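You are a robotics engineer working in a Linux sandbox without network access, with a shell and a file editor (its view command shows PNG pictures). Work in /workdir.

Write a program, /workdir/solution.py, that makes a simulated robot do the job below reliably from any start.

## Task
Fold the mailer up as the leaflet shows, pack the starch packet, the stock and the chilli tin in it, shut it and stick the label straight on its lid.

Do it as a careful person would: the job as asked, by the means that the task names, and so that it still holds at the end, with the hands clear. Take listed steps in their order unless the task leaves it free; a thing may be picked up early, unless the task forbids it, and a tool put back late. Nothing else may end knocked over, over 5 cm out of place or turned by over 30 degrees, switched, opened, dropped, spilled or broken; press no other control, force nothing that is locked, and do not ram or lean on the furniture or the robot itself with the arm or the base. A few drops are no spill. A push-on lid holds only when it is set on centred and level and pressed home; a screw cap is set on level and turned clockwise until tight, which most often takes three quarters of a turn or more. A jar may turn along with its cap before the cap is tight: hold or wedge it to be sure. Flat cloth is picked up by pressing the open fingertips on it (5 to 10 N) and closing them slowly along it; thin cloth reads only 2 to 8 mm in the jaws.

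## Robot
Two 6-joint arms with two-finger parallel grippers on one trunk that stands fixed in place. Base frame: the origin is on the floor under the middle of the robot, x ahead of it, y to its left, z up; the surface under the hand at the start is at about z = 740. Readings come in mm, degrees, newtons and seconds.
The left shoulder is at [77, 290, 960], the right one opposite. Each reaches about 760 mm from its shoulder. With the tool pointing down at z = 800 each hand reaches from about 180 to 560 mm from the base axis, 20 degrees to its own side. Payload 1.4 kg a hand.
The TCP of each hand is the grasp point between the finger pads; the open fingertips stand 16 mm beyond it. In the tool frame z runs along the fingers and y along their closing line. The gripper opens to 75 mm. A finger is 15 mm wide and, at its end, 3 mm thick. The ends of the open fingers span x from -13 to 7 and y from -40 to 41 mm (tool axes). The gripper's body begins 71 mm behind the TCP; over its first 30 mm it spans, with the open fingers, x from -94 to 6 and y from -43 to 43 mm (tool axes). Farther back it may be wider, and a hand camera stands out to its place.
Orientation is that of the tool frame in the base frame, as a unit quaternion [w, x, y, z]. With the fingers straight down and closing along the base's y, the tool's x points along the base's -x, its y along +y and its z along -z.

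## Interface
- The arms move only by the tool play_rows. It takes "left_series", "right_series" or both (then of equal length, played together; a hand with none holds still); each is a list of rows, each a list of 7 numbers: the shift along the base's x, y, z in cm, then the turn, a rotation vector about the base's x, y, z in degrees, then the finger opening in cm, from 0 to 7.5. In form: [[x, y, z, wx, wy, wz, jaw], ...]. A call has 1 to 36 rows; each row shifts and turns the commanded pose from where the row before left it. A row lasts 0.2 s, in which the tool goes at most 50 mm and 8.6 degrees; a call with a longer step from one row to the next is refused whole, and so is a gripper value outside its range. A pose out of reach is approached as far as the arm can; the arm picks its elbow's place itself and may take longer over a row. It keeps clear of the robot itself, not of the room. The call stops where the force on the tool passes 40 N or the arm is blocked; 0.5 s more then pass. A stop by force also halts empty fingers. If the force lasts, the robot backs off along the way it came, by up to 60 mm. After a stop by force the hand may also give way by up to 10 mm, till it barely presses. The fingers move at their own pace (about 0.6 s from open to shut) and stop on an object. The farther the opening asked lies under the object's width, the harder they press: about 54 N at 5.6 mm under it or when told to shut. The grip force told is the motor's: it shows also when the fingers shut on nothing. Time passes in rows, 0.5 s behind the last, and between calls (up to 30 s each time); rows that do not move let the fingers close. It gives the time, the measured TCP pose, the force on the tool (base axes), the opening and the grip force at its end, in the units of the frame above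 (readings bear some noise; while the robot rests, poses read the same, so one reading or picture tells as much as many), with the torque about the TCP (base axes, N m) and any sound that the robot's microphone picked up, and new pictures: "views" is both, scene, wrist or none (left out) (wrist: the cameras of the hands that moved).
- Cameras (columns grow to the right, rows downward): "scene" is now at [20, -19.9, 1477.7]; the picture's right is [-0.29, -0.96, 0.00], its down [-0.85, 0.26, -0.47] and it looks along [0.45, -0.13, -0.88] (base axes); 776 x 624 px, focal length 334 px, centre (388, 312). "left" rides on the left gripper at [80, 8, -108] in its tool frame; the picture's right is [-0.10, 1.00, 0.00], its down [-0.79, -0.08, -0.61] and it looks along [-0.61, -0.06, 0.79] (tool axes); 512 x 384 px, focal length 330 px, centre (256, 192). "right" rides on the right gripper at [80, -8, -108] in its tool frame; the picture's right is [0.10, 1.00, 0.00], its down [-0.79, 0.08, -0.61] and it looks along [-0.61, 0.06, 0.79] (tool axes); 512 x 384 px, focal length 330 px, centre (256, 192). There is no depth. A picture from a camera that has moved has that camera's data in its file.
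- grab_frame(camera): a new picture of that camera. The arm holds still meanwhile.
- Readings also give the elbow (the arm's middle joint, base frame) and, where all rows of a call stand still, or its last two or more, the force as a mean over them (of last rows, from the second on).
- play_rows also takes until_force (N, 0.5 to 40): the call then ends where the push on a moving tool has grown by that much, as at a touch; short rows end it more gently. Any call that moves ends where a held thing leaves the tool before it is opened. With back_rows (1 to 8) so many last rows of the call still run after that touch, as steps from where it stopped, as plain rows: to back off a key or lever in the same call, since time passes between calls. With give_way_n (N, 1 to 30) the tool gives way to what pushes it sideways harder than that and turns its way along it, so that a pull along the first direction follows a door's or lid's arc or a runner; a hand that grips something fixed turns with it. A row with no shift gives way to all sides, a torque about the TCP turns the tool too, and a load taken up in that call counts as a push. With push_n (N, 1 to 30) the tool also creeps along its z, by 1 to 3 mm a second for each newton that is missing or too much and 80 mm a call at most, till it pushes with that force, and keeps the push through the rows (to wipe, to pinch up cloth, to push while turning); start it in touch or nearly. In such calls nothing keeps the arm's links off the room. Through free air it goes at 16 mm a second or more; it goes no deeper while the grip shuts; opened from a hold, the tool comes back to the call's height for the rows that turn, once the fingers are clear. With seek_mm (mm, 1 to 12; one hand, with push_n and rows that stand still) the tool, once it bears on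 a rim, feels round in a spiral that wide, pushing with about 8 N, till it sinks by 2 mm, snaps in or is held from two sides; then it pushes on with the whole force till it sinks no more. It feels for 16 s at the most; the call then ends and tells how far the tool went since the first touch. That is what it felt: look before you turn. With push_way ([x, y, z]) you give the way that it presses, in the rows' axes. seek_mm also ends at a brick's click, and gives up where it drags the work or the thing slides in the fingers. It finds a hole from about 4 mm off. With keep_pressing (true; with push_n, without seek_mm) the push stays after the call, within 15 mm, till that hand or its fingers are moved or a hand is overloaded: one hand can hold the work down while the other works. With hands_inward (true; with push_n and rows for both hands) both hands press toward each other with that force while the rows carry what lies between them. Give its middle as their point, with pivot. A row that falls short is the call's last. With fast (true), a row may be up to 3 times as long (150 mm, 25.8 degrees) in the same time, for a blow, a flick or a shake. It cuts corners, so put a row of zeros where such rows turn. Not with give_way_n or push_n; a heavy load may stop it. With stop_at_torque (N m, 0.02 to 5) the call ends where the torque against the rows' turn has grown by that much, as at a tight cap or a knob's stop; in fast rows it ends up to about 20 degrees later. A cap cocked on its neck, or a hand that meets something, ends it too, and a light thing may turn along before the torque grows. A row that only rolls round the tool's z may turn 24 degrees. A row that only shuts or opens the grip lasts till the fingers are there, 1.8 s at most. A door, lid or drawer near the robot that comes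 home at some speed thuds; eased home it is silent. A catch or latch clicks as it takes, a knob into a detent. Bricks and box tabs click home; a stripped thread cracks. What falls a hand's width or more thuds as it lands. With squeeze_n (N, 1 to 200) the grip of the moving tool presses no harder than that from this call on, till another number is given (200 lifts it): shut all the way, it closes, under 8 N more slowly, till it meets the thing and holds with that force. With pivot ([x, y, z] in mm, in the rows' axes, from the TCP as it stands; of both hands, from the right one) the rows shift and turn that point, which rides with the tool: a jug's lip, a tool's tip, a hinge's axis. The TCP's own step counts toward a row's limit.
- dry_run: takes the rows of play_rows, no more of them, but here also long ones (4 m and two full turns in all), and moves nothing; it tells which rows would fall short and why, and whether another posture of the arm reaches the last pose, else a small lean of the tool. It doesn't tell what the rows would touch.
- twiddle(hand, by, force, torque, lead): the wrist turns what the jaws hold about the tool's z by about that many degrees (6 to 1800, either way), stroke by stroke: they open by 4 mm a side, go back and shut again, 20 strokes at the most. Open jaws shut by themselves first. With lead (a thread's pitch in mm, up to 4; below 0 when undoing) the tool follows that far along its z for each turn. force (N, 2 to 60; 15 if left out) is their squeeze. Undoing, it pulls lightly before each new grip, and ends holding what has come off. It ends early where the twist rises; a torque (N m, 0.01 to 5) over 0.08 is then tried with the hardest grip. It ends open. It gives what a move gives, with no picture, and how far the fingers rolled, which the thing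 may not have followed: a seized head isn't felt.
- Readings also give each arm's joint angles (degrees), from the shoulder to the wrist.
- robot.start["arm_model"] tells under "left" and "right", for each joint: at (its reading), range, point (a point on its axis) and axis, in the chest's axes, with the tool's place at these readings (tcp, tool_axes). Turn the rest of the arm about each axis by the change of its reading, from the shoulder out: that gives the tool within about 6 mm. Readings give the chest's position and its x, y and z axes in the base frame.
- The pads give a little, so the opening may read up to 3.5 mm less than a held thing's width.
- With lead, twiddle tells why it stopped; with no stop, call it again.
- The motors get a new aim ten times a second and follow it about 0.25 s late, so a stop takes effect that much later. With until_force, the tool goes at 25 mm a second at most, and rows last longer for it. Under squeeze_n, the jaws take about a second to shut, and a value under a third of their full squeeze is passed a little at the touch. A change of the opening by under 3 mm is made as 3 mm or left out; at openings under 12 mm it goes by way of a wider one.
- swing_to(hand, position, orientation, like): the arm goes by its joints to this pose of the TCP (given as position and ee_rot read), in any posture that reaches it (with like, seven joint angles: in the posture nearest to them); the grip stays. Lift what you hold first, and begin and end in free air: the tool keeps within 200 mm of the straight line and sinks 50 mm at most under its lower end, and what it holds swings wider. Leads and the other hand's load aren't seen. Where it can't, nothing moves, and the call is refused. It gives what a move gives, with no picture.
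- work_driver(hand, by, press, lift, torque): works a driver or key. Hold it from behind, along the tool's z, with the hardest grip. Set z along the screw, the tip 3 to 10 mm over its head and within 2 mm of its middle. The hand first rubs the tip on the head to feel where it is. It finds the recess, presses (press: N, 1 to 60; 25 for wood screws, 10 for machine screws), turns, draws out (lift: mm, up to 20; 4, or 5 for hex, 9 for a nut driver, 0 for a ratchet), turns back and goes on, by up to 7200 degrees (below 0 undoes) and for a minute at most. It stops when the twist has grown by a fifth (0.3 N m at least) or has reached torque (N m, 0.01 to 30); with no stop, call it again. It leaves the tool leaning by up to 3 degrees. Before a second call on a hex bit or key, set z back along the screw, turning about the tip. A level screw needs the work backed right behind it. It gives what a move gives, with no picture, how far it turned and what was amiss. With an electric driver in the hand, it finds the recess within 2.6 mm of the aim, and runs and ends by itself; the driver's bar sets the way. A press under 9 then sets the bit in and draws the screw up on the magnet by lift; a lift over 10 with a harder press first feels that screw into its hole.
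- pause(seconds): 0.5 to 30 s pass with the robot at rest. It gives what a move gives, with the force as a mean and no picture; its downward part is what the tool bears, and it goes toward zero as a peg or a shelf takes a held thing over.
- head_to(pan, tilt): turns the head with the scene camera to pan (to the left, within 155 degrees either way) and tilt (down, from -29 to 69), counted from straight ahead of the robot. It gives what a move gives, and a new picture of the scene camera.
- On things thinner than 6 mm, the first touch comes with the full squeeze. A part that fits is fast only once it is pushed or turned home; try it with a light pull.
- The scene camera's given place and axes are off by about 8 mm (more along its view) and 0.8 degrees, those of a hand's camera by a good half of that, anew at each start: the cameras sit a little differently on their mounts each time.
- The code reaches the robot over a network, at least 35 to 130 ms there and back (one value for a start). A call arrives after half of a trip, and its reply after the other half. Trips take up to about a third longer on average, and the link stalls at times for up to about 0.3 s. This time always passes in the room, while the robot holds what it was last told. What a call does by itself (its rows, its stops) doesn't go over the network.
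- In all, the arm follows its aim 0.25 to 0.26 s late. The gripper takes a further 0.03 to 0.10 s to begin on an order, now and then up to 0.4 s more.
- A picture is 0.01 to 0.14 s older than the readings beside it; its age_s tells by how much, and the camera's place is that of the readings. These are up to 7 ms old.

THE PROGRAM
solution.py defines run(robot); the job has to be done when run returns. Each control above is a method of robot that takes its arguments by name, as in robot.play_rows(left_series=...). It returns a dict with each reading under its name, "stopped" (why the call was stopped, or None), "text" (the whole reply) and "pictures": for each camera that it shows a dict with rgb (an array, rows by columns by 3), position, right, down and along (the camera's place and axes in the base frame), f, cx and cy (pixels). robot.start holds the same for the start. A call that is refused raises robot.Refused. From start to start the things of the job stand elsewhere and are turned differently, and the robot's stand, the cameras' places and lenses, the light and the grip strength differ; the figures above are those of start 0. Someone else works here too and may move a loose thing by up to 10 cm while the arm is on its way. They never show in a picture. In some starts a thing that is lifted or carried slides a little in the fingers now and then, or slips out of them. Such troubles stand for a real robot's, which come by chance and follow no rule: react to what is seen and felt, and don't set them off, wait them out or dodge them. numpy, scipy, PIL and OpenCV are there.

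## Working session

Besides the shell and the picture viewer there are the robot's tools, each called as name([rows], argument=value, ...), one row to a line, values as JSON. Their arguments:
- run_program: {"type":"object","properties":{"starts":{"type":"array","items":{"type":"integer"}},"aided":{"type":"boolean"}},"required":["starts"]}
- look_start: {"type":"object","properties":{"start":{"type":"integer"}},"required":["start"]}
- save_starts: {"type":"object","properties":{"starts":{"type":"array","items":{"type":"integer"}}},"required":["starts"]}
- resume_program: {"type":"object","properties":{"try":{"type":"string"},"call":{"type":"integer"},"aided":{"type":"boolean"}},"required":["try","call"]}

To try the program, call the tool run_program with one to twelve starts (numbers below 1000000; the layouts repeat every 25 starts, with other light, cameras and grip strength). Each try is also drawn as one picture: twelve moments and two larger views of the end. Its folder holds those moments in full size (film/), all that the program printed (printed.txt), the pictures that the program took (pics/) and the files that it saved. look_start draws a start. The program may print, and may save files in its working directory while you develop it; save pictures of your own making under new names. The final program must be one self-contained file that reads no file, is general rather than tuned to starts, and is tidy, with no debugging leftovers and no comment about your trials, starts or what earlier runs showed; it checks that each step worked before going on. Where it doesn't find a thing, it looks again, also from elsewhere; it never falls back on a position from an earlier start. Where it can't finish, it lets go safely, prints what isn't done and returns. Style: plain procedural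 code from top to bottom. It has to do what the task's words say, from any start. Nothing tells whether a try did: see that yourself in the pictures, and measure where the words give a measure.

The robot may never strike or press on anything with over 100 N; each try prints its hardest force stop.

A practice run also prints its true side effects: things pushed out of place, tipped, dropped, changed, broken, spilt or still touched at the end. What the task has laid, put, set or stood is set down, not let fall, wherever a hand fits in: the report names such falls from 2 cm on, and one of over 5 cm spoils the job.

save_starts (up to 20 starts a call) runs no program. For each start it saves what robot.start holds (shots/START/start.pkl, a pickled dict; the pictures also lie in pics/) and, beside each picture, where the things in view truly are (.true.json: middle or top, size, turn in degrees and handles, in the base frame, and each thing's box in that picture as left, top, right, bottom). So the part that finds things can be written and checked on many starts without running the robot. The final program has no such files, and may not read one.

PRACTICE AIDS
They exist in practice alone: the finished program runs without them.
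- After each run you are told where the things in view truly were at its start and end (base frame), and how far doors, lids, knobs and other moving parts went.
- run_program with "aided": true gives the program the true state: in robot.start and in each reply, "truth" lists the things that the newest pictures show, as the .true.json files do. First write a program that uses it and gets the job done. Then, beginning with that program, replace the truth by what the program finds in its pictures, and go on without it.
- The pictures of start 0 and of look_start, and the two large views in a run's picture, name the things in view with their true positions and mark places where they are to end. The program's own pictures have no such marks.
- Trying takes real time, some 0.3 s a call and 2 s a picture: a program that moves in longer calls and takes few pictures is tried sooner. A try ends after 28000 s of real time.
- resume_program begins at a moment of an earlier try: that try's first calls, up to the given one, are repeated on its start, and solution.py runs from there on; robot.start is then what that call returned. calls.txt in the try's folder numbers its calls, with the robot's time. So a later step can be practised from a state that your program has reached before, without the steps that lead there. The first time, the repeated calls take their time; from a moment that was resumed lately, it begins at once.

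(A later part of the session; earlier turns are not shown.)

```bash
cd /workdir && cat src/p2.py src/p3.py
```

```text
# ---------------------------------------------------------------- the mailer's panels

# name, parent, outline of the left half on the flat blank (u toward the lid, v to the left); the first point lies on the crease
MIDDLE = [('base', None, [(-61.5, 113), (61.5, 113)]),
          ('front', 'base', [(-61.5, 110), (-134, 110)]),
          ('back', 'base', [(61.5, 110), (134.5, 110)]),
          ('lid', 'back', [(134.5, 102), (254.5, 102)]),
          ('tuck', 'lid', [(254.5, 98), (300, 98), (314, 91), (320.5, 75)])]
SIDES = [('front ear', 'front', [(-63.5, 110), (-63.5, 167.5), (-115, 167.5), (-126, 152), (-130, 134), (-130, 110)]),
         ('back ear', 'back', [(63.5, 110), (63.5, 167.5), (115, 167.5), (126, 152), (130, 134), (130, 110)]),
         ('outer', 'base', [(-61.5, 113), (-61.5, 186), (61.5, 186), (61.5, 113)]),
         ('top', 'outer', [(-58, 186), (-58, 193), (58, 193), (58, 186)]),
         ('inner', 'top', [(-58, 193), (-55.5, 262.5), (55.5, 262.5), (58, 193)]),
         ('wing', 'lid', [(136, 102), (139.5, 120), (150, 136), (167, 153), (186, 166.5), (224, 166.5), (246, 102)])]


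def build_model():
    keys, parents, pivots, axes, outlines = [], [], [], [], []
    for name, parent, half in MIDDLE:
        keys.append(name)
        parents.append(parent)
        pivots.append([half[0][0], 0, 0])
        axes.append([0, -np.sign(half[0][0]), 0])
        outlines.append(np.array(half + [(u, -v) for u, v in half[::-1]]))
    for side in HANDS:
        for name, parent, outline in SIDES:
            keys.append((name, side))
            parents.append(parent if parent in keys else (parent, side))
            pivots.append([0, side * outline[0][1], 0])
            axes.append([side, 0, 0])
            outlines.append(np.array(outline) * [1, side])
    parents = [-1] + [keys.index(parent) for parent in parents[1:]]
    chart = np.full((700, 700), -1, np.int16)
    carries = np.eye(len(keys), dtype=bool)
    for k, outline in enumerate(outlines):
        cv2.fillPoly(chart, [np.round(outline[:, ::-1] + 350).astype(np.int32)], k)
        carries[k] |= carries[max(parents[k], 0)]
    edges = []
    for k, outline in enumerate(outlines):
        for a, b in zip(outline, np.roll(outline, -1, 0)):
            length = np.linalg.norm(b - a)
            along, count = (b - a) / length, int(length / 9)
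            out = np.array([along[1], -along[0]]) * np.sign((a - outline.mean(0)) @ [along[1], -along[0]])
            for share in (np.arange(count) + 0.5) / max(count, 1):
                point = a + share * (b - a)
                beyond = chart[tuple(np.round(point + 1.4 * out + 350).astype(int))]
                edges.append([*point, 0, *along, 0, *out, 0, k, beyond < 0 or (beyond != parents[k] and parents[beyond] != k)])
    edges = np.array(edges, float)
    return dict(keys=keys, parents=parents, pivots=np.array(pivots, float), axes=np.array(axes, float), chart=chart, carries=carries, outlines=outlines,
                points=edges[:, :3], along=edges[:, 3:6], out=edges[:, 6:9], panel=edges[:, 9].astype(int), cut=edges[:, 10] > 0)


M = build_model()


def panel_frames(origin, axes, angles):
    turns, shifts = [axes], [origin + 1.5 * axes[:, 2]]
    for parent, pivot, R in zip(M['parents'][1:], M['pivots'][1:], turn(M['axes'][1:] * angles[1:, None])):
        turns.append(turns[parent] @ R)
        shifts.append(shifts[parent] + turns[parent] @ pivot - turns[-1] @ pivot)
    return np.array(turns), np.array(shifts)


# ---------------------------------------------------------------- pictures

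def tones(rgb):
    """Logarithm of the red, and of red over blue."""
    logs = cv2.log(rgb.astype(np.float32) + 8)
    return logs[..., 0], logs[..., 0] - logs[..., 2]


def foreign_mask(rgb, warm):
    """Where the picture shows neither card nor wood."""
    red, warmth = tones(rgb)
    needed = warm - np.interp(red, [4.0, 4.8], [0.07, 0.2])
    return cv2.morphologyEx((cv2.blur(warmth, (3, 3)) < needed).astype(np.uint8), cv2.MORPH_OPEN, np.ones((3, 3), np.uint8))


def edge_maps(rgb):
    """Strength (0 to 1) of steps and grooves in eight directions, in a mix of colours that hides the wood's grain."""
    red, warmth = tones(rgb)
    plain = cv2.GaussianBlur(red + 0.6 * warmth, (0, 0), 0.9)
    gx, gy = (cv2.Sobel(plain, -1, 1 - i, i, scale=1 / 8) for i in (0, 1))
    gxx, gxy, gyy = (cv2.Sobel(plain, -1, 2 - i, i, scale=1 / 4) for i in (0, 1, 2))
    maps = []
    y, x = np.mgrid[-3:4, -3:4]
    for c, s in zip(*map(np.ndarray.tolist, cos_sin(np.arange(8) * 22.5))):
        line = np.maximum(0, 1 - np.abs(c * x + s * y)) * (np.hypot(x, y) < 3.7)
        line = (line / line.sum()).astype(np.float32)
        step, groove = (cv2.filter2D(g, -1, line) for g in (c * gx + s * gy, c * c * gxx + 2 * c * s * gxy + s * s * gyy))
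        maps.append(step * step + 2 * np.maximum(groove, 0) ** 2)
    strongest = np.max(maps, 0)
    return maps / (cv2.dilate(strongest, np.ones((5, 5), np.uint8)) + 2 * cv2.blur(np.minimum(strongest, 4e-4), (15, 15)) + 1e-4)


def project(view, points):
    local = (points - view['position']) @ view['axes']
    return view['centre'] + view['f'] * local[..., :2] / np.maximum(local[..., 2:], 1)


def true_camera(view, errors):
    """Position and axes of a view's camera, given the errors of its arm's joints (6) and of its mount (6)."""
    position, axes = view['told']
    if view['camera'] == HEAD:
        return position + errors[6:9], turn(errors[9:]) @ axes
    (p0, R0), (p1, R1) = (forward(view['camera'], view['joints'] + offsets)[:2] for offsets in (0, errors[:6]))
    return p1 + R1 @ (R0.T @ (position - p0) + errors[6:9]), R1 @ turn(errors[9:]) @ R0.T @ axes


def plain_view(camera):
    picture = S['reply']['pictures'][NAME[camera]]
    view = dict(camera=camera, rgb=picture['rgb'], f=picture['f'], centre=np.array([picture['cx'], picture['cy']]) - 0.5,
                told=(np.array(picture['position'], float), np.array([picture['right'], picture['down'], picture['along']], float).T),
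                joints=camera and inverse(camera, *read_pose(camera)))
    view['position'], view['axes'] = true_camera(view, S['errors'][camera])
    view['pivot'] = view['position'] if camera == HEAD else measured(camera)[0]
    return view


def edge_view(view):
    """The view, halved or cut to the table's middle, with its edge maps."""
    if view['camera'] == HEAD:
        corner = np.clip(project(view, np.array([450.0, 0, TABLE])) - [190, 160], 0, None).astype(int)
        view = dict(view, rgb=view['rgb'][corner[1]:corner[1] + 300, corner[0]:corner[0] + 380], centre=view['centre'] - corner)
    else:
        view = dict(view, rgb=cv2.resize(view['rgb'], None, fx=0.5, fy=0.5, interpolation=cv2.INTER_AREA), f=view['f'] / 2, centre=view['centre'] / 2 - 0.25)
    foreign = cv2.dilate(foreign_mask(view['rgb'], S['warm'][view['camera']]), np.ones((5, 5), np.uint8)) > 0
    foreign[[0, -1]] = foreign[:, [0, -1]] = True
    sharp = edge_maps(view['rgb']) * ~foreign
    broad = np.array([cv2.GaussianBlur(cv2.dilate(m, np.ones((3, 3), np.uint8)), (0, 0), 1.5) for m in sharp])
    return dict(view, sharp=sharp, fine=(sharp - 0.25) * ~foreign, broad=(broad - 0.25) * ~foreign)


def fresh_views():
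    return [plain_view(camera) for camera, name in NAME.items() if name in S['reply']['pictures']]


def lookup(maps, bins, pixels):
    cells = np.clip(pixels + 0.5, 0, np.array(maps.shape[:0:-1], pixels.dtype) - 1).astype(np.int32)
    return maps[bins, cells[..., 1], cells[..., 0]]


# ---------------------------------------------------------------- fitting the panels to pictures
# A fit's vector x holds the mailer's place and turn (6), each panel's crease angle, and a nudge (6) for each view.

HINGES, VIEWS = 6, 6 + len(M['keys'])


def mailer_axes(x):
    return spin(2, x[5]) @ spin(1, x[4]) @ spin(0, x[3])


def nudged(view, twist):
    R, pivot = turn(twist[3:]), view['pivot'] + twist[:3]
    return dict(view, position=pivot + R @ (view['position'] - view['pivot']), axes=R @ view['axes'], pivot=pivot)


def seen_edges(view, frames):
    """Points on the panels' edges that no other panel hides, with their pixels and directions."""
    turns, shifts = frames
    k = M['panel']

    def placed(flat):
        return np.einsum('nij,nj->ni', turns[k], flat)

    eyes = np.einsum('kji,kj->ki', turns, view['position'] - shifts)
    inset = np.einsum('kji,nkj->nki', turns, (placed(M['points'] - 3 * M['out']) + shifts[k])[:, None] - shifts, optimize=True)
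    behind = inset[..., 2] * np.sign(eyes[:, 2]) < -0.5
    share = eyes[:, 2] / np.where(behind, eyes[:, 2] - inset[..., 2], 1)
    cells = np.clip(eyes[:, :2] + share[..., None] * (inset - eyes)[..., :2] + 350.5, 0, 699).astype(int)
    hidden = (behind & (M['chart'][cells[..., 0], cells[..., 1]] == np.arange(len(turns)))).any(1)
    rim = M['cut'] & (((eyes[k] - M['points']) * M['out']).sum(1) > 0)
    points = placed(M['points'] + np.outer(np.where(rim, 0, 1.5 * np.sign(eyes[k, 2])), UP)) + shifts[k]
    pixels = project(view, points)
    along = project(view, points + placed(M['along'])) - pixels
    length = np.linalg.norm(along, axis=1) + 1e-6
    normals = along[:, ::-1] * [1, -1] / length[:, None]
    edges = dict(points=points, pixels=pixels, normals=normals, panel=k, weight=np.minimum(length * 9, 8) / 4,
                 bins=np.round(np.arctan2(normals[:, 1], normals[:, 0]) * 8 / np.pi).astype(int) % 8)
    inside = ((pixels > -25) & (pixels < np.add(view['rgb'].shape[1::-1], 25))).all(1)
    keep = ~hidden & inside & ((points - view['position']) @ view['axes'][:, 2] > 40)
    return {key: value[keep] for key, value in edges.items()}


def model_edges(views, x, slopes=False):
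    """The visible edge points in each view; slopes: with the change of their pixels per unit of each entry of x."""
    frames = turns, shifts = panel_frames(x[:3], mailer_axes(x), x[HINGES:VIEWS])
    hinge_axes, hinge_points = np.einsum('kij,kj->ki', turns, M['axes']), np.einsum('kij,kj->ki', turns, M['pivots']) + shifts
    found = []
    for i, view in enumerate(views):
        own = slice(VIEWS + 6 * i, VIEWS + 6 * i + 6)
        view = nudged(view, x[own])
        edges = seen_edges(view, frames)
        found.append(edges)
        if slopes:
            points = edges['points'][:, None]
            motion = np.zeros((len(points), len(x), 3))
            motion[:, :3] = np.eye(3)
            motion[:, 3:6] = np.radians(np.cross([turns[0][:, 0], spin(2, x[5])[:, 1], UP], points - x[:3]))
            motion[:, HINGES:VIEWS] = np.radians(np.cross(hinge_axes, points - hinge_points)) * M['carries'][edges['panel'], :, None]
            motion[:, own] = -np.concatenate([motion[:, :3], np.radians(np.cross(np.eye(3), points - view['pivot']))], 1)
            local, motion = (points - view['position']) @ view['axes'], motion @ view['axes']
            edges['slopes'] = view['f'] * (motion[..., :2] - motion[..., 2:] * local[..., :2] / local[..., 2:]) / local[..., 2:]
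    return found


def agreement(views, x, kind='fine'):
    """How much of the pictures' edge the model explains; edges of the model that coincide count once."""
    total = 0
    for view, edges in zip(views, model_edges(views, x)):
        pixels, normals = edges['pixels'].astype(np.float32), edges['normals'].astype(np.float32)
        across, along = ((pixels @ ways.T).T - (pixels * ways).sum(1)[:, None] for ways in (normals, normals[:, ::-1] * np.float32([1, -1])))
        overlap = np.maximum(0, 1 - (across / 2.5) ** 2) * np.maximum(0, 1 - np.abs(along) / 6) * (normals @ normals.T) ** 2
        total += lookup(view[kind], edges['bins'], pixels) @ (edges['weight'] / np.maximum(1, overlap @ edges['weight'] / 1.5))
    return total


def supported_share(views, x):
    """The share of the model's unhidden edge that the pictures bear out."""
    values = np.concatenate([lookup(view['fine'], edges['bins'], edges['pixels']) for view, edges in zip(views, model_edges(views, x))])
    return (values > 0.05).sum() / ((values != 0).sum() + 10)


def refine(views, x, mean, spread, widths=(4, 3, 2, 1.5, 1.2, 1, 1)):
    """Draws the model's edges onto the nearest edges in the pictures. Returns x and its inverse covariance."""
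    offsets = np.arange(-8, 8.1, 0.5)
    for width in widths:
        normal, pull = np.diag(spread ** -2.0), (mean - x) / spread ** 2
        for view, edges in zip(views, model_edges(views, x, True)):
            if not len(edges['bins']):
                continue
            spots = (edges['pixels'][:, None] + offsets[:, None] * edges['normals'][:, None]).astype(np.float32)
            height, breadth = view['rgb'].shape[:2]
            rows = np.clip(spots[..., 1], 0, height - 1) + height * edges['bins'][:, None].astype(np.float32)
            profile = cv2.remap(view['sharp'].reshape(-1, breadth), spots[..., 0], rows, cv2.INTER_LINEAR) ** 2
            peak = (profile * np.exp(-offsets ** 2 / (2 * width ** 2))).argmax(1)
            profile *= np.abs(offsets - offsets[peak, None]) <= 1.5
            miss = profile @ offsets / (profile.sum(1) + 1e-9)
            weight = edges['weight'] * profile.max(1) * np.exp(-miss ** 2 / (2 * (1.3 * width) ** 2)) / max(width, 1.2) ** 2
            slopes = np.einsum('npi,ni->np', edges['slopes'], edges['normals'])
            normal += slopes.T * weight @ slopes
            pull += slopes.T @ (weight * miss)
        x = x + np.linalg.solve(normal, pull)
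    return x, normal


def search(views, x, spread, count, keep):
    """The best of many random steps from x."""
    steps = (S['random'].standard_normal((count, len(x))) * spread).astype(np.float32)
    steps[0] = 0
    scores = np.zeros(count)
    for view, edges in zip(views, model_edges(views, x, True)):
        few = slice(None, None, 1 + len(edges['bins']) // 130)
        pixels = edges['pixels'][few].astype(np.float32) + np.tensordot(steps, edges['slopes'][few].astype(np.float32), (1, 1))
        scores += lookup(view['broad'], edges['bins'][few], pixels) @ edges['weight'][few] * few.step
    return x + steps[np.argsort(-scores)[:keep]]


def best_fit(views, guesses, mean, spread):
    fits = [refine(views, search(views, guess, spread * 0.3, 500, 1)[0], mean, spread) for guess in guesses]
    return max(fits, key=lambda fit: agreement(views, fit[0]) - 0.5 * (((fit[0] - mean) / spread) ** 2).sum())


def sweep_table(views, x, reach, turns, keep):
    """The best places for the mailer within reach (x, y) of where x has it, at each of these turns."""
    shifts = np.mgrid[-reach[0]:reach[0]:6, -reach[1]:reach[1]:6, :1].reshape(3, -1).T.astype(np.float32)
    best = []
    for by in turns:
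        guess = x + by * np.eye(len(x))[5]
        scores = np.zeros(len(shifts))
        for view, edges in zip(views, model_edges(views, guess)):
            few = slice(None, None, 1 + len(edges['bins']) // 110)
            scores += lookup(view['broad'], edges['bins'][few], project(view, edges['points'][few] + shifts[:, None])) @ edges['weight'][few] * few.step
        guess[:3] += shifts[scores.argmax()]
        best.append((scores.max(), guess))
    return [guess for _, guess in sorted(best, key=lambda entry: -entry[0])[:keep]]


# ---------------------------------------------------------------- calibration on the flat blank

ARM_SPREAD = [1.2, 1.3, 1.8, 2.4, 1.6, 2.2, 4, 4, 5, 0.5, 0.5, 0.5]
ERROR_SPREAD = np.array([[0.01] * 6 + [8, 8, 10, 0.8, 0.8, 0.8], ARM_SPREAD, ARM_SPREAD])
OPEN_TIPS = np.array([[6, -39.5, 16], [6, 39.5, 16]])


def tip_pixels(view, errors):
    p, R = forward(view['camera'], view['joints'] + errors[:6])[:2]
    position, axes = true_camera(view, errors)
    return project(dict(view, position=position, axes=axes), p + OPEN_TIPS @ R.T)


def fingertips(view):
    """Pixels of the open fingertips: the top ends of the two dark shapes near where they are expected."""
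    tips = []
    for column, row in np.round(tip_pixels(view, np.zeros(12))).astype(int):
        patch = cv2.resize(view['rgb'][row - 35:row + 45, column - 35:column + 35].max(2), None, fx=4, fy=4, interpolation=cv2.INTER_CUBIC)
        light, dark = np.median(patch[:60]), np.percentile(patch[-60:], 10)
        count, labels, stats, _ = cv2.connectedComponentsWithStats((patch < (light + dark) / 2).astype(np.uint8))
        if count < 2 or light < 1.8 * dark:
            return None
        rows, columns = np.nonzero(labels == 1 + stats[1:, cv2.CC_STAT_AREA].argmax())
        tips.append([column - 35 + (columns[rows < rows.min() + 12].mean() + 0.5) / 4, row - 35 + rows.min() / 4])
    return np.array(tips)


def sight_blank(view, spread):
    """Where a camera is, reckoned from the flat blank that it sees, or None."""
    edges = edge_view(view)
    mean, spread = np.append(S['mailer'], np.zeros(6)), np.append(np.full(VIEWS, 1e-3), spread)
    x, normal = best_fit([edges], search([edges], mean, spread, 10000, 8), mean, spread)
    if supported_share([edges], x) < 0.5:
        return None
    seen, (origin, axes) = nudged(view, x[VIEWS:]), mailer_frame()
    noise = np.linalg.inv(normal[VIEWS:, VIEWS:]) / 2 + np.diag([0.7, 0.7, 0.7, 0.04, 0.04, 0.04]) * (view['camera'] != HEAD)
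    return dict(view=view, axes=axes.T @ seen['axes'], pivot=axes.T @ (seen['pivot'] - origin), arm=seen['axes'].T @ (seen['pivot'] - seen['position']),
                weights=np.linalg.cholesky(np.linalg.inv(noise)).T)


def solve_errors(sights, tips):
    """Finds the joints' and mounts' errors, and the blank's place, that explain all sights and the fingertips' pixels."""
    def misses(values):
        errors, origin, axes = values[3:].reshape(3, 12) * ERROR_SPREAD, np.array([*values[:2], TABLE]), spin(2, values[2])
        rows = [values[3:] / 3]
        for sight in sights:
            position, R = true_camera(sight['view'], errors[sight['view']['camera']])
            twist = np.append(origin + axes @ sight['pivot'] - position - R @ sight['arm'], turn_of(axes @ sight['axes'] @ R.T))
            rows.append(sight['weights'] @ twist / 3)
        for seen in tips.values():
            if seen:
                view = seen[0][0]
                rows.append((tip_pixels(view, errors[view['camera']]) - np.median([pixels for _, pixels in seen], 0)).ravel() / 4)
        return np.concatenate(rows)

    values = least_squares(misses, np.append(S['mailer'][[0, 1, 5]], S['errors'] / ERROR_SPREAD), loss='soft_l1', max_nfev=12).x
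    S['mailer'][[0, 1, 5]], S['errors'] = values[:3], values[3:].reshape(3, 12) * ERROR_SPREAD
```

```bash
cd /workdir && cat src/p4.py src/p5.py
```

```text
# ---------------------------------------------------------------- keeping track of the mailer

NUDGE = {HEAD: [1.5, 1.5, 2.5, 0.15, 0.15, 0.15], LEFT: [1.5, 1.5, 1.5, 0.45, 0.45, 0.45], RIGHT: [1.5, 1.5, 1.5, 0.45, 0.45, 0.45]}


def slot(panel):
    return HINGES + M['keys'].index(panel)


def angle(panel):
    return S['mailer'][slot(panel)]


def scan_crease(views, x, mean, spread, entry):
    """x with the best angle for one crease."""
    trials = [x + (value - x[entry]) * np.eye(len(x))[entry] for value in mean[entry] + np.arange(-2.5, 2.51, 6 / spread[entry]) * spread[entry]]
    return max(trials, key=lambda trial: agreement(views, trial, 'broad') - 0.5 * ((trial[entry] - mean[entry]) / spread[entry]) ** 2)


def fit_mailer(views, start, shift, expect):
    """Fits the mailer from a place that is right to about shift; expect gives (angle, spread) for the creases that moved."""
    mean = np.r_[start[:2], TABLE, 0, 0, start[5:VIEWS], np.zeros(6 * len(views))]
    spread = np.concatenate([[shift, shift, 0.5, 0.4, 0.4, shift / 3], np.full(VIEWS - HINGES, 2.5), *[NUDGE[view['camera']] for view in views]])
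    spread[HINGES] = 1e-3
    for panel, (value, width) in expect.items():
        mean[slot(panel)], spread[slot(panel)] = value, width
    x = best_fit(views, search(views, mean, np.minimum(spread, 20), 5000, 4), mean, spread)[0]
    for entry in HINGES + np.nonzero(spread[HINGES:VIEWS] > 9)[0]:
        x = scan_crease(views, x, mean, spread, entry)
    return refine(views, x, mean, spread, (2, 1.5, 1.2, 1))[0]


def observe(*outcomes, shift=6):
    """Finds the mailer in the newest pictures, in the one of these outcomes that fits best. Returns how far it has moved."""
    views, outcomes = [edge_view(view) for view in fresh_views()], outcomes or [{}]

    def best(starts, shift):
        return max((fit_mailer(views, start, shift, expect) for start in starts for expect in outcomes), key=lambda x: agreement(views, x))

    x = best([S['mailer']], shift)
    if supported_share(views, x) < 0.58:
        centre = np.r_[S['mailer'][:6], x[HINGES:VIEWS], np.zeros(6 * len(views))]
        x = best([x] + sweep_table(views, centre, (126, 126), np.arange(-36, 37, 3), 2), 6)
        require(supported_share(views, x) > 0.45, 'the mailer is not to be seen')
    moved = np.linalg.norm(x[:2] - S['mailer'][:2])
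    S['mailer'] = x[:VIEWS]
    return moved


def park(side):
    place = np.clip(place_of(S['mailer']), [340, -150, -20], [440, 150, 20])
    return pose(side, [-50, 215, 180], tool(0, 10, -90), 50, frame=frame_at(place))


def look(*outcomes, shift=6):
    """Takes the hands that do not hold the mailer up to where their cameras see it, and finds it."""
    move({side: rise(side) + [park(side)] for side in HANDS if side not in S['holds']}, free=True, views='both')
    return observe(*outcomes, shift=shift)


def find_blank():
    """Finds the flat blank in the head's picture."""
    for tilt in (60, 52, 66):
        S['reply'] = S['robot'].head_to(pan=0, tilt=tilt)
        view = plain_view(HEAD)
        columns, rows = project(view, np.mgrid[320:600:8, -150:150:8, TABLE:TABLE + 1].reshape(3, -1).T).astype(int).T
        S['warm'][HEAD] = np.median(tones(view['rgb'])[1][rows, columns])
        views, spread = [edge_view(view)], np.r_[40, 40, 0.01, 0.01, 0.01, 8, np.full(VIEWS - HINGES, 0.01), ERROR_SPREAD[HEAD, 6:]]
        guesses = sweep_table(views, np.r_[380, 0, TABLE, np.zeros(VIEWS + 3)], (140, 270), np.arange(-80, 81, 2.5), 4)
        x = max((refine(views, guess, guess, spread)[0] for guess in guesses), key=lambda x: agreement(views, x))
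        if supported_share(views, x) > 0.55:
            S['mailer'] = x[:VIEWS]
            return view
    raise Trouble('the blank is not to be seen')


def calibrate(scene):
    """Shows the flat blank to each hand's camera from several sides to learn where the hands truly are."""
    sights, tips = [sight_blank(scene, ERROR_SPREAD[HEAD, 6:])], {side: [] for side in HANDS}
    frame = np.array([np.clip(S['mailer'][0], 360, 410), np.clip(S['mailer'][1], -110, 110), TABLE]), np.eye(3)
    stations = [([0, 140, 170], tool(0, 10)), ([-40, 130, 115], tool(80, 8, -90)), ([0, 160, 135], spin(0, -50) @ tool(0, 22)),
                ([0, 160, 130], tool(-90, 45, -90)), ([-50, 175, 105], tool(-90, 35)), ([-20, 175, 110], tool(0, 15, -60))]
    for count, (point, R) in enumerate(stations):
        move({side: [pose(side, point, R, 75, frame=frame)] for side in HANDS}, rest=1, free=True, views='wrist')
        for view in fresh_views():
            S['warm'].setdefault(view['camera'], np.percentile(tones(view['rgb'])[1], 70))
            sights.append(sight_blank(view, np.repeat([7, 2] if count else [13, 3], 3)))
            pixels = fingertips(view)
            if pixels is not None:
                tips[view['camera']].append((view, pixels))
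        sights = [sight for sight in sights if sight]
        solve_errors(sights, tips)
    return all(sum(sight['view']['camera'] == side for sight in sights) >= 4 for side in HANDS)


def map_room(scene):
    """Distance to the nearest other thing for each 4 mm cell of the table; below zero inside one."""
    scene['position'], scene['axes'] = true_camera(scene, S['errors'][HEAD])
    cells = np.moveaxis(np.mgrid[0:1000:4, -700:700:4, TABLE:TABLE + 1][..., 0], 0, -1)
    taken = cv2.remap(foreign_mask(scene['rgb'], S['warm'][HEAD]), project(scene, cells).astype(np.float32), None, cv2.INTER_NEAREST)
    taken[:76] = 0
    S['room'] = 4 * (cv2.distanceTransform(1 - taken, cv2.DIST_L2, 5) - cv2.distanceTransform(taken, cv2.DIST_L2, 5))


def roomy_place(x, y, yaws, rear=320, left=270, right=270, nearest=320):
    """The place (x, y, yaw) near (x, y) where the mailer, reaching so far to the rear and the sides, is in reach and clear of other things."""
    def spots(u, v):
        return places[:, :1] + c * u - s * v, places[:, 1:2] + s * u + c * v

    places = np.stack(np.meshgrid(np.arange(nearest, 460, 5), np.arange(-200, 201, 5), yaws), -1).reshape(-1, 3)
    c, s = cos_sin(places[:, 2:])
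    xs, ys = spots(*np.clip(M['points'][M['cut']][::3, :2], [-270, -right], [rear, left]).T)
    clear = S['room'][(xs / 4).astype(int), ((ys + 700) / 4).astype(int)].min(1)
    xs, ys = spots(92, np.array([140, -140]))
    reach = np.hypot(xs - 60, ys - [300, -300]).max(1)
    cost = 10 * np.maximum(0, 20 - clear) ** 2 + 100 * np.maximum(0, 8 - clear) ** 2 + 3 * np.maximum(0, reach - 500) ** 2
    return places[(cost + (places[:, 0] - x) ** 2 + 0.6 * (places[:, 1] - y) ** 2 + 25 * places[:, 2] ** 2).argmin()].astype(float)


def survey():
    table = np.array([0, 0, TABLE]), np.eye(3)
    move({side: rise(side, 230) + [pose(side, [290, 395, 250], tool(0, 10), 75, frame=table)] for side in HANDS}, free=True)
    S['errors'][:] = 0
    scene = find_blank()
    require(calibrate(scene), "the hands' cameras do not find the blank")
    require(look() < 6, 'the blank has been moved')
    map_room(scene)


# ---------------------------------------------------------------- grips

def unit(vector):
    return np.divide(vector, np.linalg.norm(vector) + 1e-9)


def hold(side, force):
    """Presses the mailer to the table where this hand has it."""
    S['holds'] = {side: pressing(S['aim'][side], force)}
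    move({side: [S['holds'][side]]}, 5)


def hold_on():
    """Presses again after a stop, which eases both hands."""
    for side, held in S['holds'].items():
        move({side: [held]}, 6, rest=2)


def hold_down(side, u, v, R, jaw, force=20):
    """Holds the card to the table with both fingertips."""
    move({side: rise(side) + [pose(side, [u, v, 130], R, jaw), pose(side, [u, v, 25], R, jaw)]}, free=True)
    move({side: [pose(side, [u, v, 3], R, jaw)]}, 5)
    hold(side, force)


def hold_by_side_panel(side):
    hold_down(side, -25, 182, tool(0, 5), 46)


def keep_up(side, limit=18):
    require(np.linalg.norm(tip_error(side)) < limit, 'a hand is held back')


def holds_card(side):
    return 0.8 < opening(side) < 12


def pinch(side, aim, far=70):
    move({side: [backed(aim, far, 36), backed(aim, 45, 36)]}, free=True)
    move({side: [backed(aim, 0, 36)] + [backed(aim, 0, 0)] * 4}, 12, squeeze_n=200)
    require(holds_card(side), 'the fingers missed the card')


def let_go(side, jaw=36, far=80):
    aim = S['aim'][side]
    S['holds'].pop(side, None)
    move({side: [backed(aim, 0)] * 2 + [backed(aim, 0, jaw)] * 3 + [backed(aim, far, jaw)]}, 20)


def withdraw(side):
    """Opens a hand and draws it back and up from wherever it has got to."""
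    S['holds'].pop(side, None)
    aim = S['aim'][side] = *measured(side), opening(side), NO_PUSH
    jaw = 0 if side == RIGHT and S['label'] is not None else max(36, opening(side))
    if aim[0][2] < TABLE + 170 or jaw > aim[2]:
        with suppress(Trouble):
            move({side: [backed(aim, 0, jaw)] * 3 + [backed(aim, 60, jaw)]}, 15)
    with suppress(Trouble):
        move({side: rise(side, 170)}, 20)


def release(side):
    """Takes a hand off the mailer, if it is still low."""
    if S['aim'][side][0][2] < TABLE + 100:
        let_go(side, max(36, opening(side)))
        move({side: rise(side, 170)})


def place_of(x):
    return x[[0, 1, 5]]


def frame_at(place):
    return np.array([*place[:2], TABLE]), spin(2, place[2])


def carry(hands, goal):
    """Takes the mailer, held by these hands, to a place (x, y, yaw) on the table."""
    (origin, axes), start = mailer_frame(), place_of(S['mailer'])

    def aim_at(side, share, height):
        p, R = S['aim'][side][:2]
        there, turned = frame_at(start + share * (goal - start))
        return there + turned @ axes.T @ (p - origin) + height * UP, turned @ axes.T @ R, 0, NO_PUSH

    move({side: [aim_at(side, *stage) for stage in ((0, 3), (0.33, 3), (0.67, 3), (1, 3), (1, 0))] for side in hands}, 10)
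    S['mailer'][[0, 1, 5]] = goal


def flap_aim(side, hinge, out, yaw, finger, jaw, a, r, lean, inward=0, along=0):
    """A finger behind a flap at angle a, r from its level crease, pushing toward the crease and along the arc."""
    c, s = cos_sin(a)
    radial, tangent = c * np.array([*out, 0]) + s * UP, c * UP - s * np.array([*out, 0])
    R = tool(yaw, lean, np.degrees(np.arctan2(-out[1], -out[0])))
    return pose(side, np.array([*hinge, 1.5]) + r * radial, R, jaw, finger, along * tangent - inward * radial)


def fold(side, aim_at, angles, force):
    """Pushes a stiff flap through the angles, and harder where the finger lags; the holding hand bears against the push."""
    held, extra = S['holds'][-side], 0
    for first, last in zip(angles, angles[1:]):
        for stroke in (np.linspace(first, last, 4)[1:], [last] * 3):
            aims = [aim_at(a, force(a) + extra) for a in stroke]
            pushes = [aim[3] * [1, 1, 0] for aim in aims]
            move({side: aims, -side: [(*held[:3], held[3] - unit(push) * min(np.linalg.norm(push), -held[3][2] / 5)) for push in pushes]}, 8)
            lag = -tip_error(side) @ unit(S['aim'][side][3])
            extra = np.clip(extra + 0.17 * lag, -2.5, 4)
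            if lag < 9:
                break


# ---------------------------------------------------------------- front and back walls, ears

def drag(places, point):
    """One stroke of both hands, lightly pressed on the mailer, that takes it through three places."""
    spots = {side: [pose(side, point, tool(0, 15, -60), 50, 1, frame=frame_at(place - [0, 0, places[1, 2]])) for place in places] for side in HANDS}
    move({side: [raised(spots[side][0], 100), raised(spots[side][0], 20)] for side in HANDS}, free=True)
    move({side: [spots[side][0], pressing(spots[side][0], 4)] for side in HANDS}, 6)
    for stage in (1, 2):
        pulls = {side: 3.5 * unit(spots[side][stage][0] - spots[side][stage - 1][0]) for side in HANDS}
        move({side: [(*spot[:3], pulls[side] - 4 * UP) for spot in spots[side][stage - 1:stage + 1]] for side in HANDS}, 6, rest=1)
    for _ in range(2):
        lags = {side: -tip_error(side) * [1, 1, 0] for side in HANDS}
        if max(map(np.linalg.norm, lags.values())) > 5:
            move({side: [(*spots[side][2][:3], S['aim'][side][3] + 0.15 * lags[side])] for side in HANDS}, 6, rest=2)
    S['mailer'][[0, 1, 5]] = places[2]
    ends = {side: (spots[side][2][0] + tip_error(side), *spots[side][2][1:]) for side in HANDS}
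    move({side: [ends[side], raised(ends[side], 110)] for side in HANDS}, 25, free=True, views='both')
    observe(shift=15)


def drag_blank(goal):
    """A stroke toward the goal that keeps the flat blank clear of other things."""
    start = place_of(S['mailer'])
    share = min(1, 28 / (abs(goal[2] - start[2]) + 1e-6))
    middle, end = (roomy_place(*(start + part * (goal - start))[:2], [start[2] + part * (goal[2] - start[2])]) for part in (share / 2, share))
    drag(np.array([start, middle, goal if share == 1 else end]), [0, 105, 3])


def align_blank(tolerance=20):
    goal, last = roomy_place(400, 0, np.arange(-12, 13, 3)), np.inf
    for _ in range(8):
        miss = np.linalg.norm((place_of(S['mailer']) - goal) * [1, 1, 3])
        if miss < tolerance or (miss < 70 and miss > last - 10):
            break
        last = miss
        drag_blank(goal)
    require(abs(S['mailer'][5]) < 25, 'the blank does not slide into place')


def back_ear_aim(side, wall, lean):
    c, s = cos_sin(wall)
    return pose(side, [61.5 + 40 * c - 25 * s, 110, 1.5 + 40 * s + 25 * c], tool(0, lean), 0)


def fold_back_ear(side):
    """Lifts a back ear's edge with a finger pad and folds it flat over, so that it springs back to upright."""
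    ear, low = ('back ear', side), (15, 19, 11)[S['tries'] % 3]

    def aim(a, r, lean, inward=0, along=0):
        return flap_aim(side, (92, 110), (0, 1), 0, 1, 50, a, r, lean, inward, along)

    if angle(ear) > 75:
        return
    align_blank(70)
    if angle(('back ear', -side)) > 70:
        pinch(-side, back_ear_aim(-side, 0, 0))
        hold(-side, 15)
    else:
        hold_down(-side, 70, 70, tool(0, 15), 75)
    move({side: [raised(aim(0, 68, low), 110), raised(aim(0, 68, low), 22)]}, free=True)
    move({side: [aim(0, 68, low, 0, -3)] * 2}, 4)
    move({side: [aim(0, 55, low, 0, -3), aim(0, 55, low, 7, -2)]}, 4)
    move({side: [aim(0, 55, low, 7, 1)] + [aim(a, r, lean, inward, 2) for a, r, lean, inward in
                 ((10, 55, low, 7), (20, 55, low, 7), (30, 55, 20, 6), (40, 54, 30, 5), (50, 52, 45, 3), (55, 42, 50, 1))]}, 4)
    move({side: [aim(a, 39, 50, 0, 2) for a in (70, 90, 110, 130, 150, 170)]}, 7, rest=1)
    move({side: [aim(a, 39, 50) for a in (170, 140, 110, 80, 60)] + [aim(45, 84, 40)]}, 14)
    let_go(-side, max(36, opening(-side)))
    look({ear: (88, 8)}, {ear: (25, 20)})
    require(angle(ear) > 75, 'a back ear does not fold')


def tilt_back_wall(side, by):
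    move({side: [swung(S['aim'][side], [61.5, 0, 1.5], [0, -a, 0], 2) for a in np.linspace(0, by, 7)]}, 8)


def raise_back_wall():
    """Hand over hand by its ears; on the way the hands set the blank straight."""
    if angle('back') > 22:
        return
    align_blank(70)
    pinch(LEFT, back_ear_aim(LEFT, angle('back'), 0))
    tilt_back_wall(LEFT, 48 - angle('back'))
    pinch(RIGHT, back_ear_aim(RIGHT, 48, 0))
    carry(HANDS, roomy_place(388, 0, np.arange(-6, 7, 3), rear=268, nearest=385))
    let_go(LEFT)
    tilt_back_wall(RIGHT, 47)
    tilt_back_wall(RIGHT, -47)
    let_go(RIGHT)
    look({'back': (35, 12), 'lid': (-1, 3), ('back ear', LEFT): (90, 4), ('back ear', RIGHT): (90, 4)})
    require(angle('back') > 22, 'the back wall does not stay up')


def front_wall_aim(a, along=0, r=None, jaw=60):
    r = r or np.interp(a, [70, 110], [50, 54])
    return flap_aim(LEFT, (-61.5, 82), (-1, 0), -90, -1, jaw, a, r, np.interp(a, [45, 100, 140, 170], [43, 50, 50, 35]), 0, along)


def reach_under_front_wall(a):
    def aim(u, z, lean):
        return pose(LEFT, [u, 82, z], tool(-90, lean), 60, -1)

    move({LEFT: rise(LEFT) + [aim(-145, 125, 10), aim(-141, 65, 22)]}, free=True)
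    move({LEFT: [aim(-80 - 50 * cos_sin(a)[0], 50 * cos_sin(a)[1] - 3, 36), front_wall_aim(a)]}, 12)


def lift_front_wall():
    """Tips the blank back to get a finger under the front wall, presses it flat again, and holds it clear of that wall."""
    def holder(u, tilt=0, force=0):
        return pose(RIGHT, [61.5, 52, 0] + spin(1, tilt) @ [u - 61.5, 0, 3], tool(0, 5), 44, 0, -force * UP)

    pinch(RIGHT, back_ear_aim(RIGHT, angle('back'), 35))
    release(LEFT)
    tilt_back_wall(RIGHT, -22)
    reach_under_front_wall(42)
    tilt_back_wall(RIGHT, 6)
    let_go(RIGHT)
    move({RIGHT: rise(RIGHT) + [raised(holder(-20, 40), 50), holder(-20, 40)]}, free=True)
    move({RIGHT: [holder(-20, 30), holder(-20, 18, 1)]}, 6)
    shares = np.linspace(0, 1, 11)[1:]
    move({RIGHT: [holder(-20, 18 * (1 - share), 1 + 13 * share) for share in shares], LEFT: [front_wall_aim(42, 4.5 * share) for share in shares]}, 10)
    hold(RIGHT, 20)
    fold(LEFT, front_wall_aim, [42, 52, 66], lambda a: 5.5)
    move({LEFT: [front_wall_aim(55, 3)] + [front_wall_aim(46, 1, jaw=jaw) for jaw in (60, 45, 30, 15, 0, 0, 0)], RIGHT: [holder(-20, 0, 20)]}, 16, squeeze_n=200)
    require(holds_card(LEFT), 'the finger missed the front wall')
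    move({RIGHT: [holder(-20), raised(holder(-20), 20), raised(holder(23), 25)], LEFT: [S['aim'][LEFT]]}, 12, views='both')
    observe({'front': (45, 4)}, shift=10)
    move({RIGHT: [raised(holder(23), 15), holder(23)]}, 5)
    hold(RIGHT, 23)
    move({LEFT: [front_wall_aim(46, 1, jaw=jaw) for jaw in (15, 30, 45, 60)]})


def raise_front_wall():
    """Folds the front wall over until it springs back to upright."""
    def outcome(wall, width, ears):
        return {'front': (wall, width), 'back': (angle('back') - 3, 4), ('front ear', LEFT): (ears, 10), ('front ear', RIGHT): (ears, 10)}

    if angle('front') > 72:
        return
    release(RIGHT)
    if angle('front') < 33:
        lift_front_wall()
    else:
        hold_down(RIGHT, 23, 52, tool(0, 5), 44, 23)
        release(LEFT)
        reach_under_front_wall(min(angle('front') - 8, 42))
    fold(LEFT, front_wall_aim, [46, 65, 85, 105, 125, 140], lambda a: np.interp(a, [46, 65, 140], [3, 6, 8]))
    keep_up(LEFT, 26)
    hold(RIGHT, 10)
    fold(LEFT, front_wall_aim, [140, 150, 160, 170], lambda a: 8 + (a - 140) * 0.37)
    move({LEFT: [front_wall_aim(a, (a - 90) * 0.08) for a in (150, 130, 110, 90)] + [front_wall_aim(70, 0, 58), front_wall_aim(60, 0, 105)], RIGHT: [pressing(S['aim'][RIGHT], 20)]}, 10)
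    look(outcome(90, 7, -38), outcome(55, 12, -5), outcome(10, 12, 0))
    require(angle('front') > 72, 'the front wall does not stay up')


def fold_front_ear(side):
    """Sweeps a front ear into the jaws and rolls it in against the wall, so that it springs back to point at the lid."""
    ear = 'front ear', side

    def aim(wall, a, e, jaw=0, lean=8, height=42):
        """The outer finger at angle a round the ear's crease, the jaws turned to take an ear at angle e."""
        R = spin(1, wall - 90)
        return pose(side, [-61.5, 110, 1.5] + R @ spin(2, -a) @ [-1.5 * (jaw > 0), 39, height], R @ spin(2, -e) @ tool(90, lean, -90), jaw, 1)

    if -side not in S['holds']:
        hold_by_side_panel(-side)
    wall, now = angle('front'), angle(ear)
    first = next(e for e in np.arange(now, 90, 2) if min(leeway(side, aim(wall, now - 30, e, 66, -10)), leeway(side, aim(wall, e, e))) > 3)
    above = aim(wall, now - 30, first, 66, -10)
    move({side: rise(side, 150) + [aim(wall, now - 30, max(first, 50), 66, 0, 150), raised(above, 70), raised(above, 45)]}, free=True)
    move({side: [above, aim(wall, (now - 30 + first) / 2, first, 66, -10), aim(87, first, first, 66, 0)]
          + [aim(85, first, first, jaw) for jaw in (50, 35, 20, 8, 0, 0, 0)]}, 11, squeeze_n=200)
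    require(holds_card(side), 'the fingers missed a front ear')
    move({side: [aim(83, e, e) for e in np.linspace(first, 168, 12)]}, 10, rest=8)
    move({side: [aim(84, e, e) for e in (140, 120, 100, 86)]}, 12)
    let_go(side, 36, 70)
    look({ear: (85, 8), 'front': (87, 4)}, {ear: (10, 25), 'front': (87, 5)})
    require(angle(ear) > 72, 'a front ear does not stay in')


def fold_front_ears():
    for side in (RIGHT, LEFT):
        if angle(('front ear', side)) <= 72:
            fold_front_ear(side)
```

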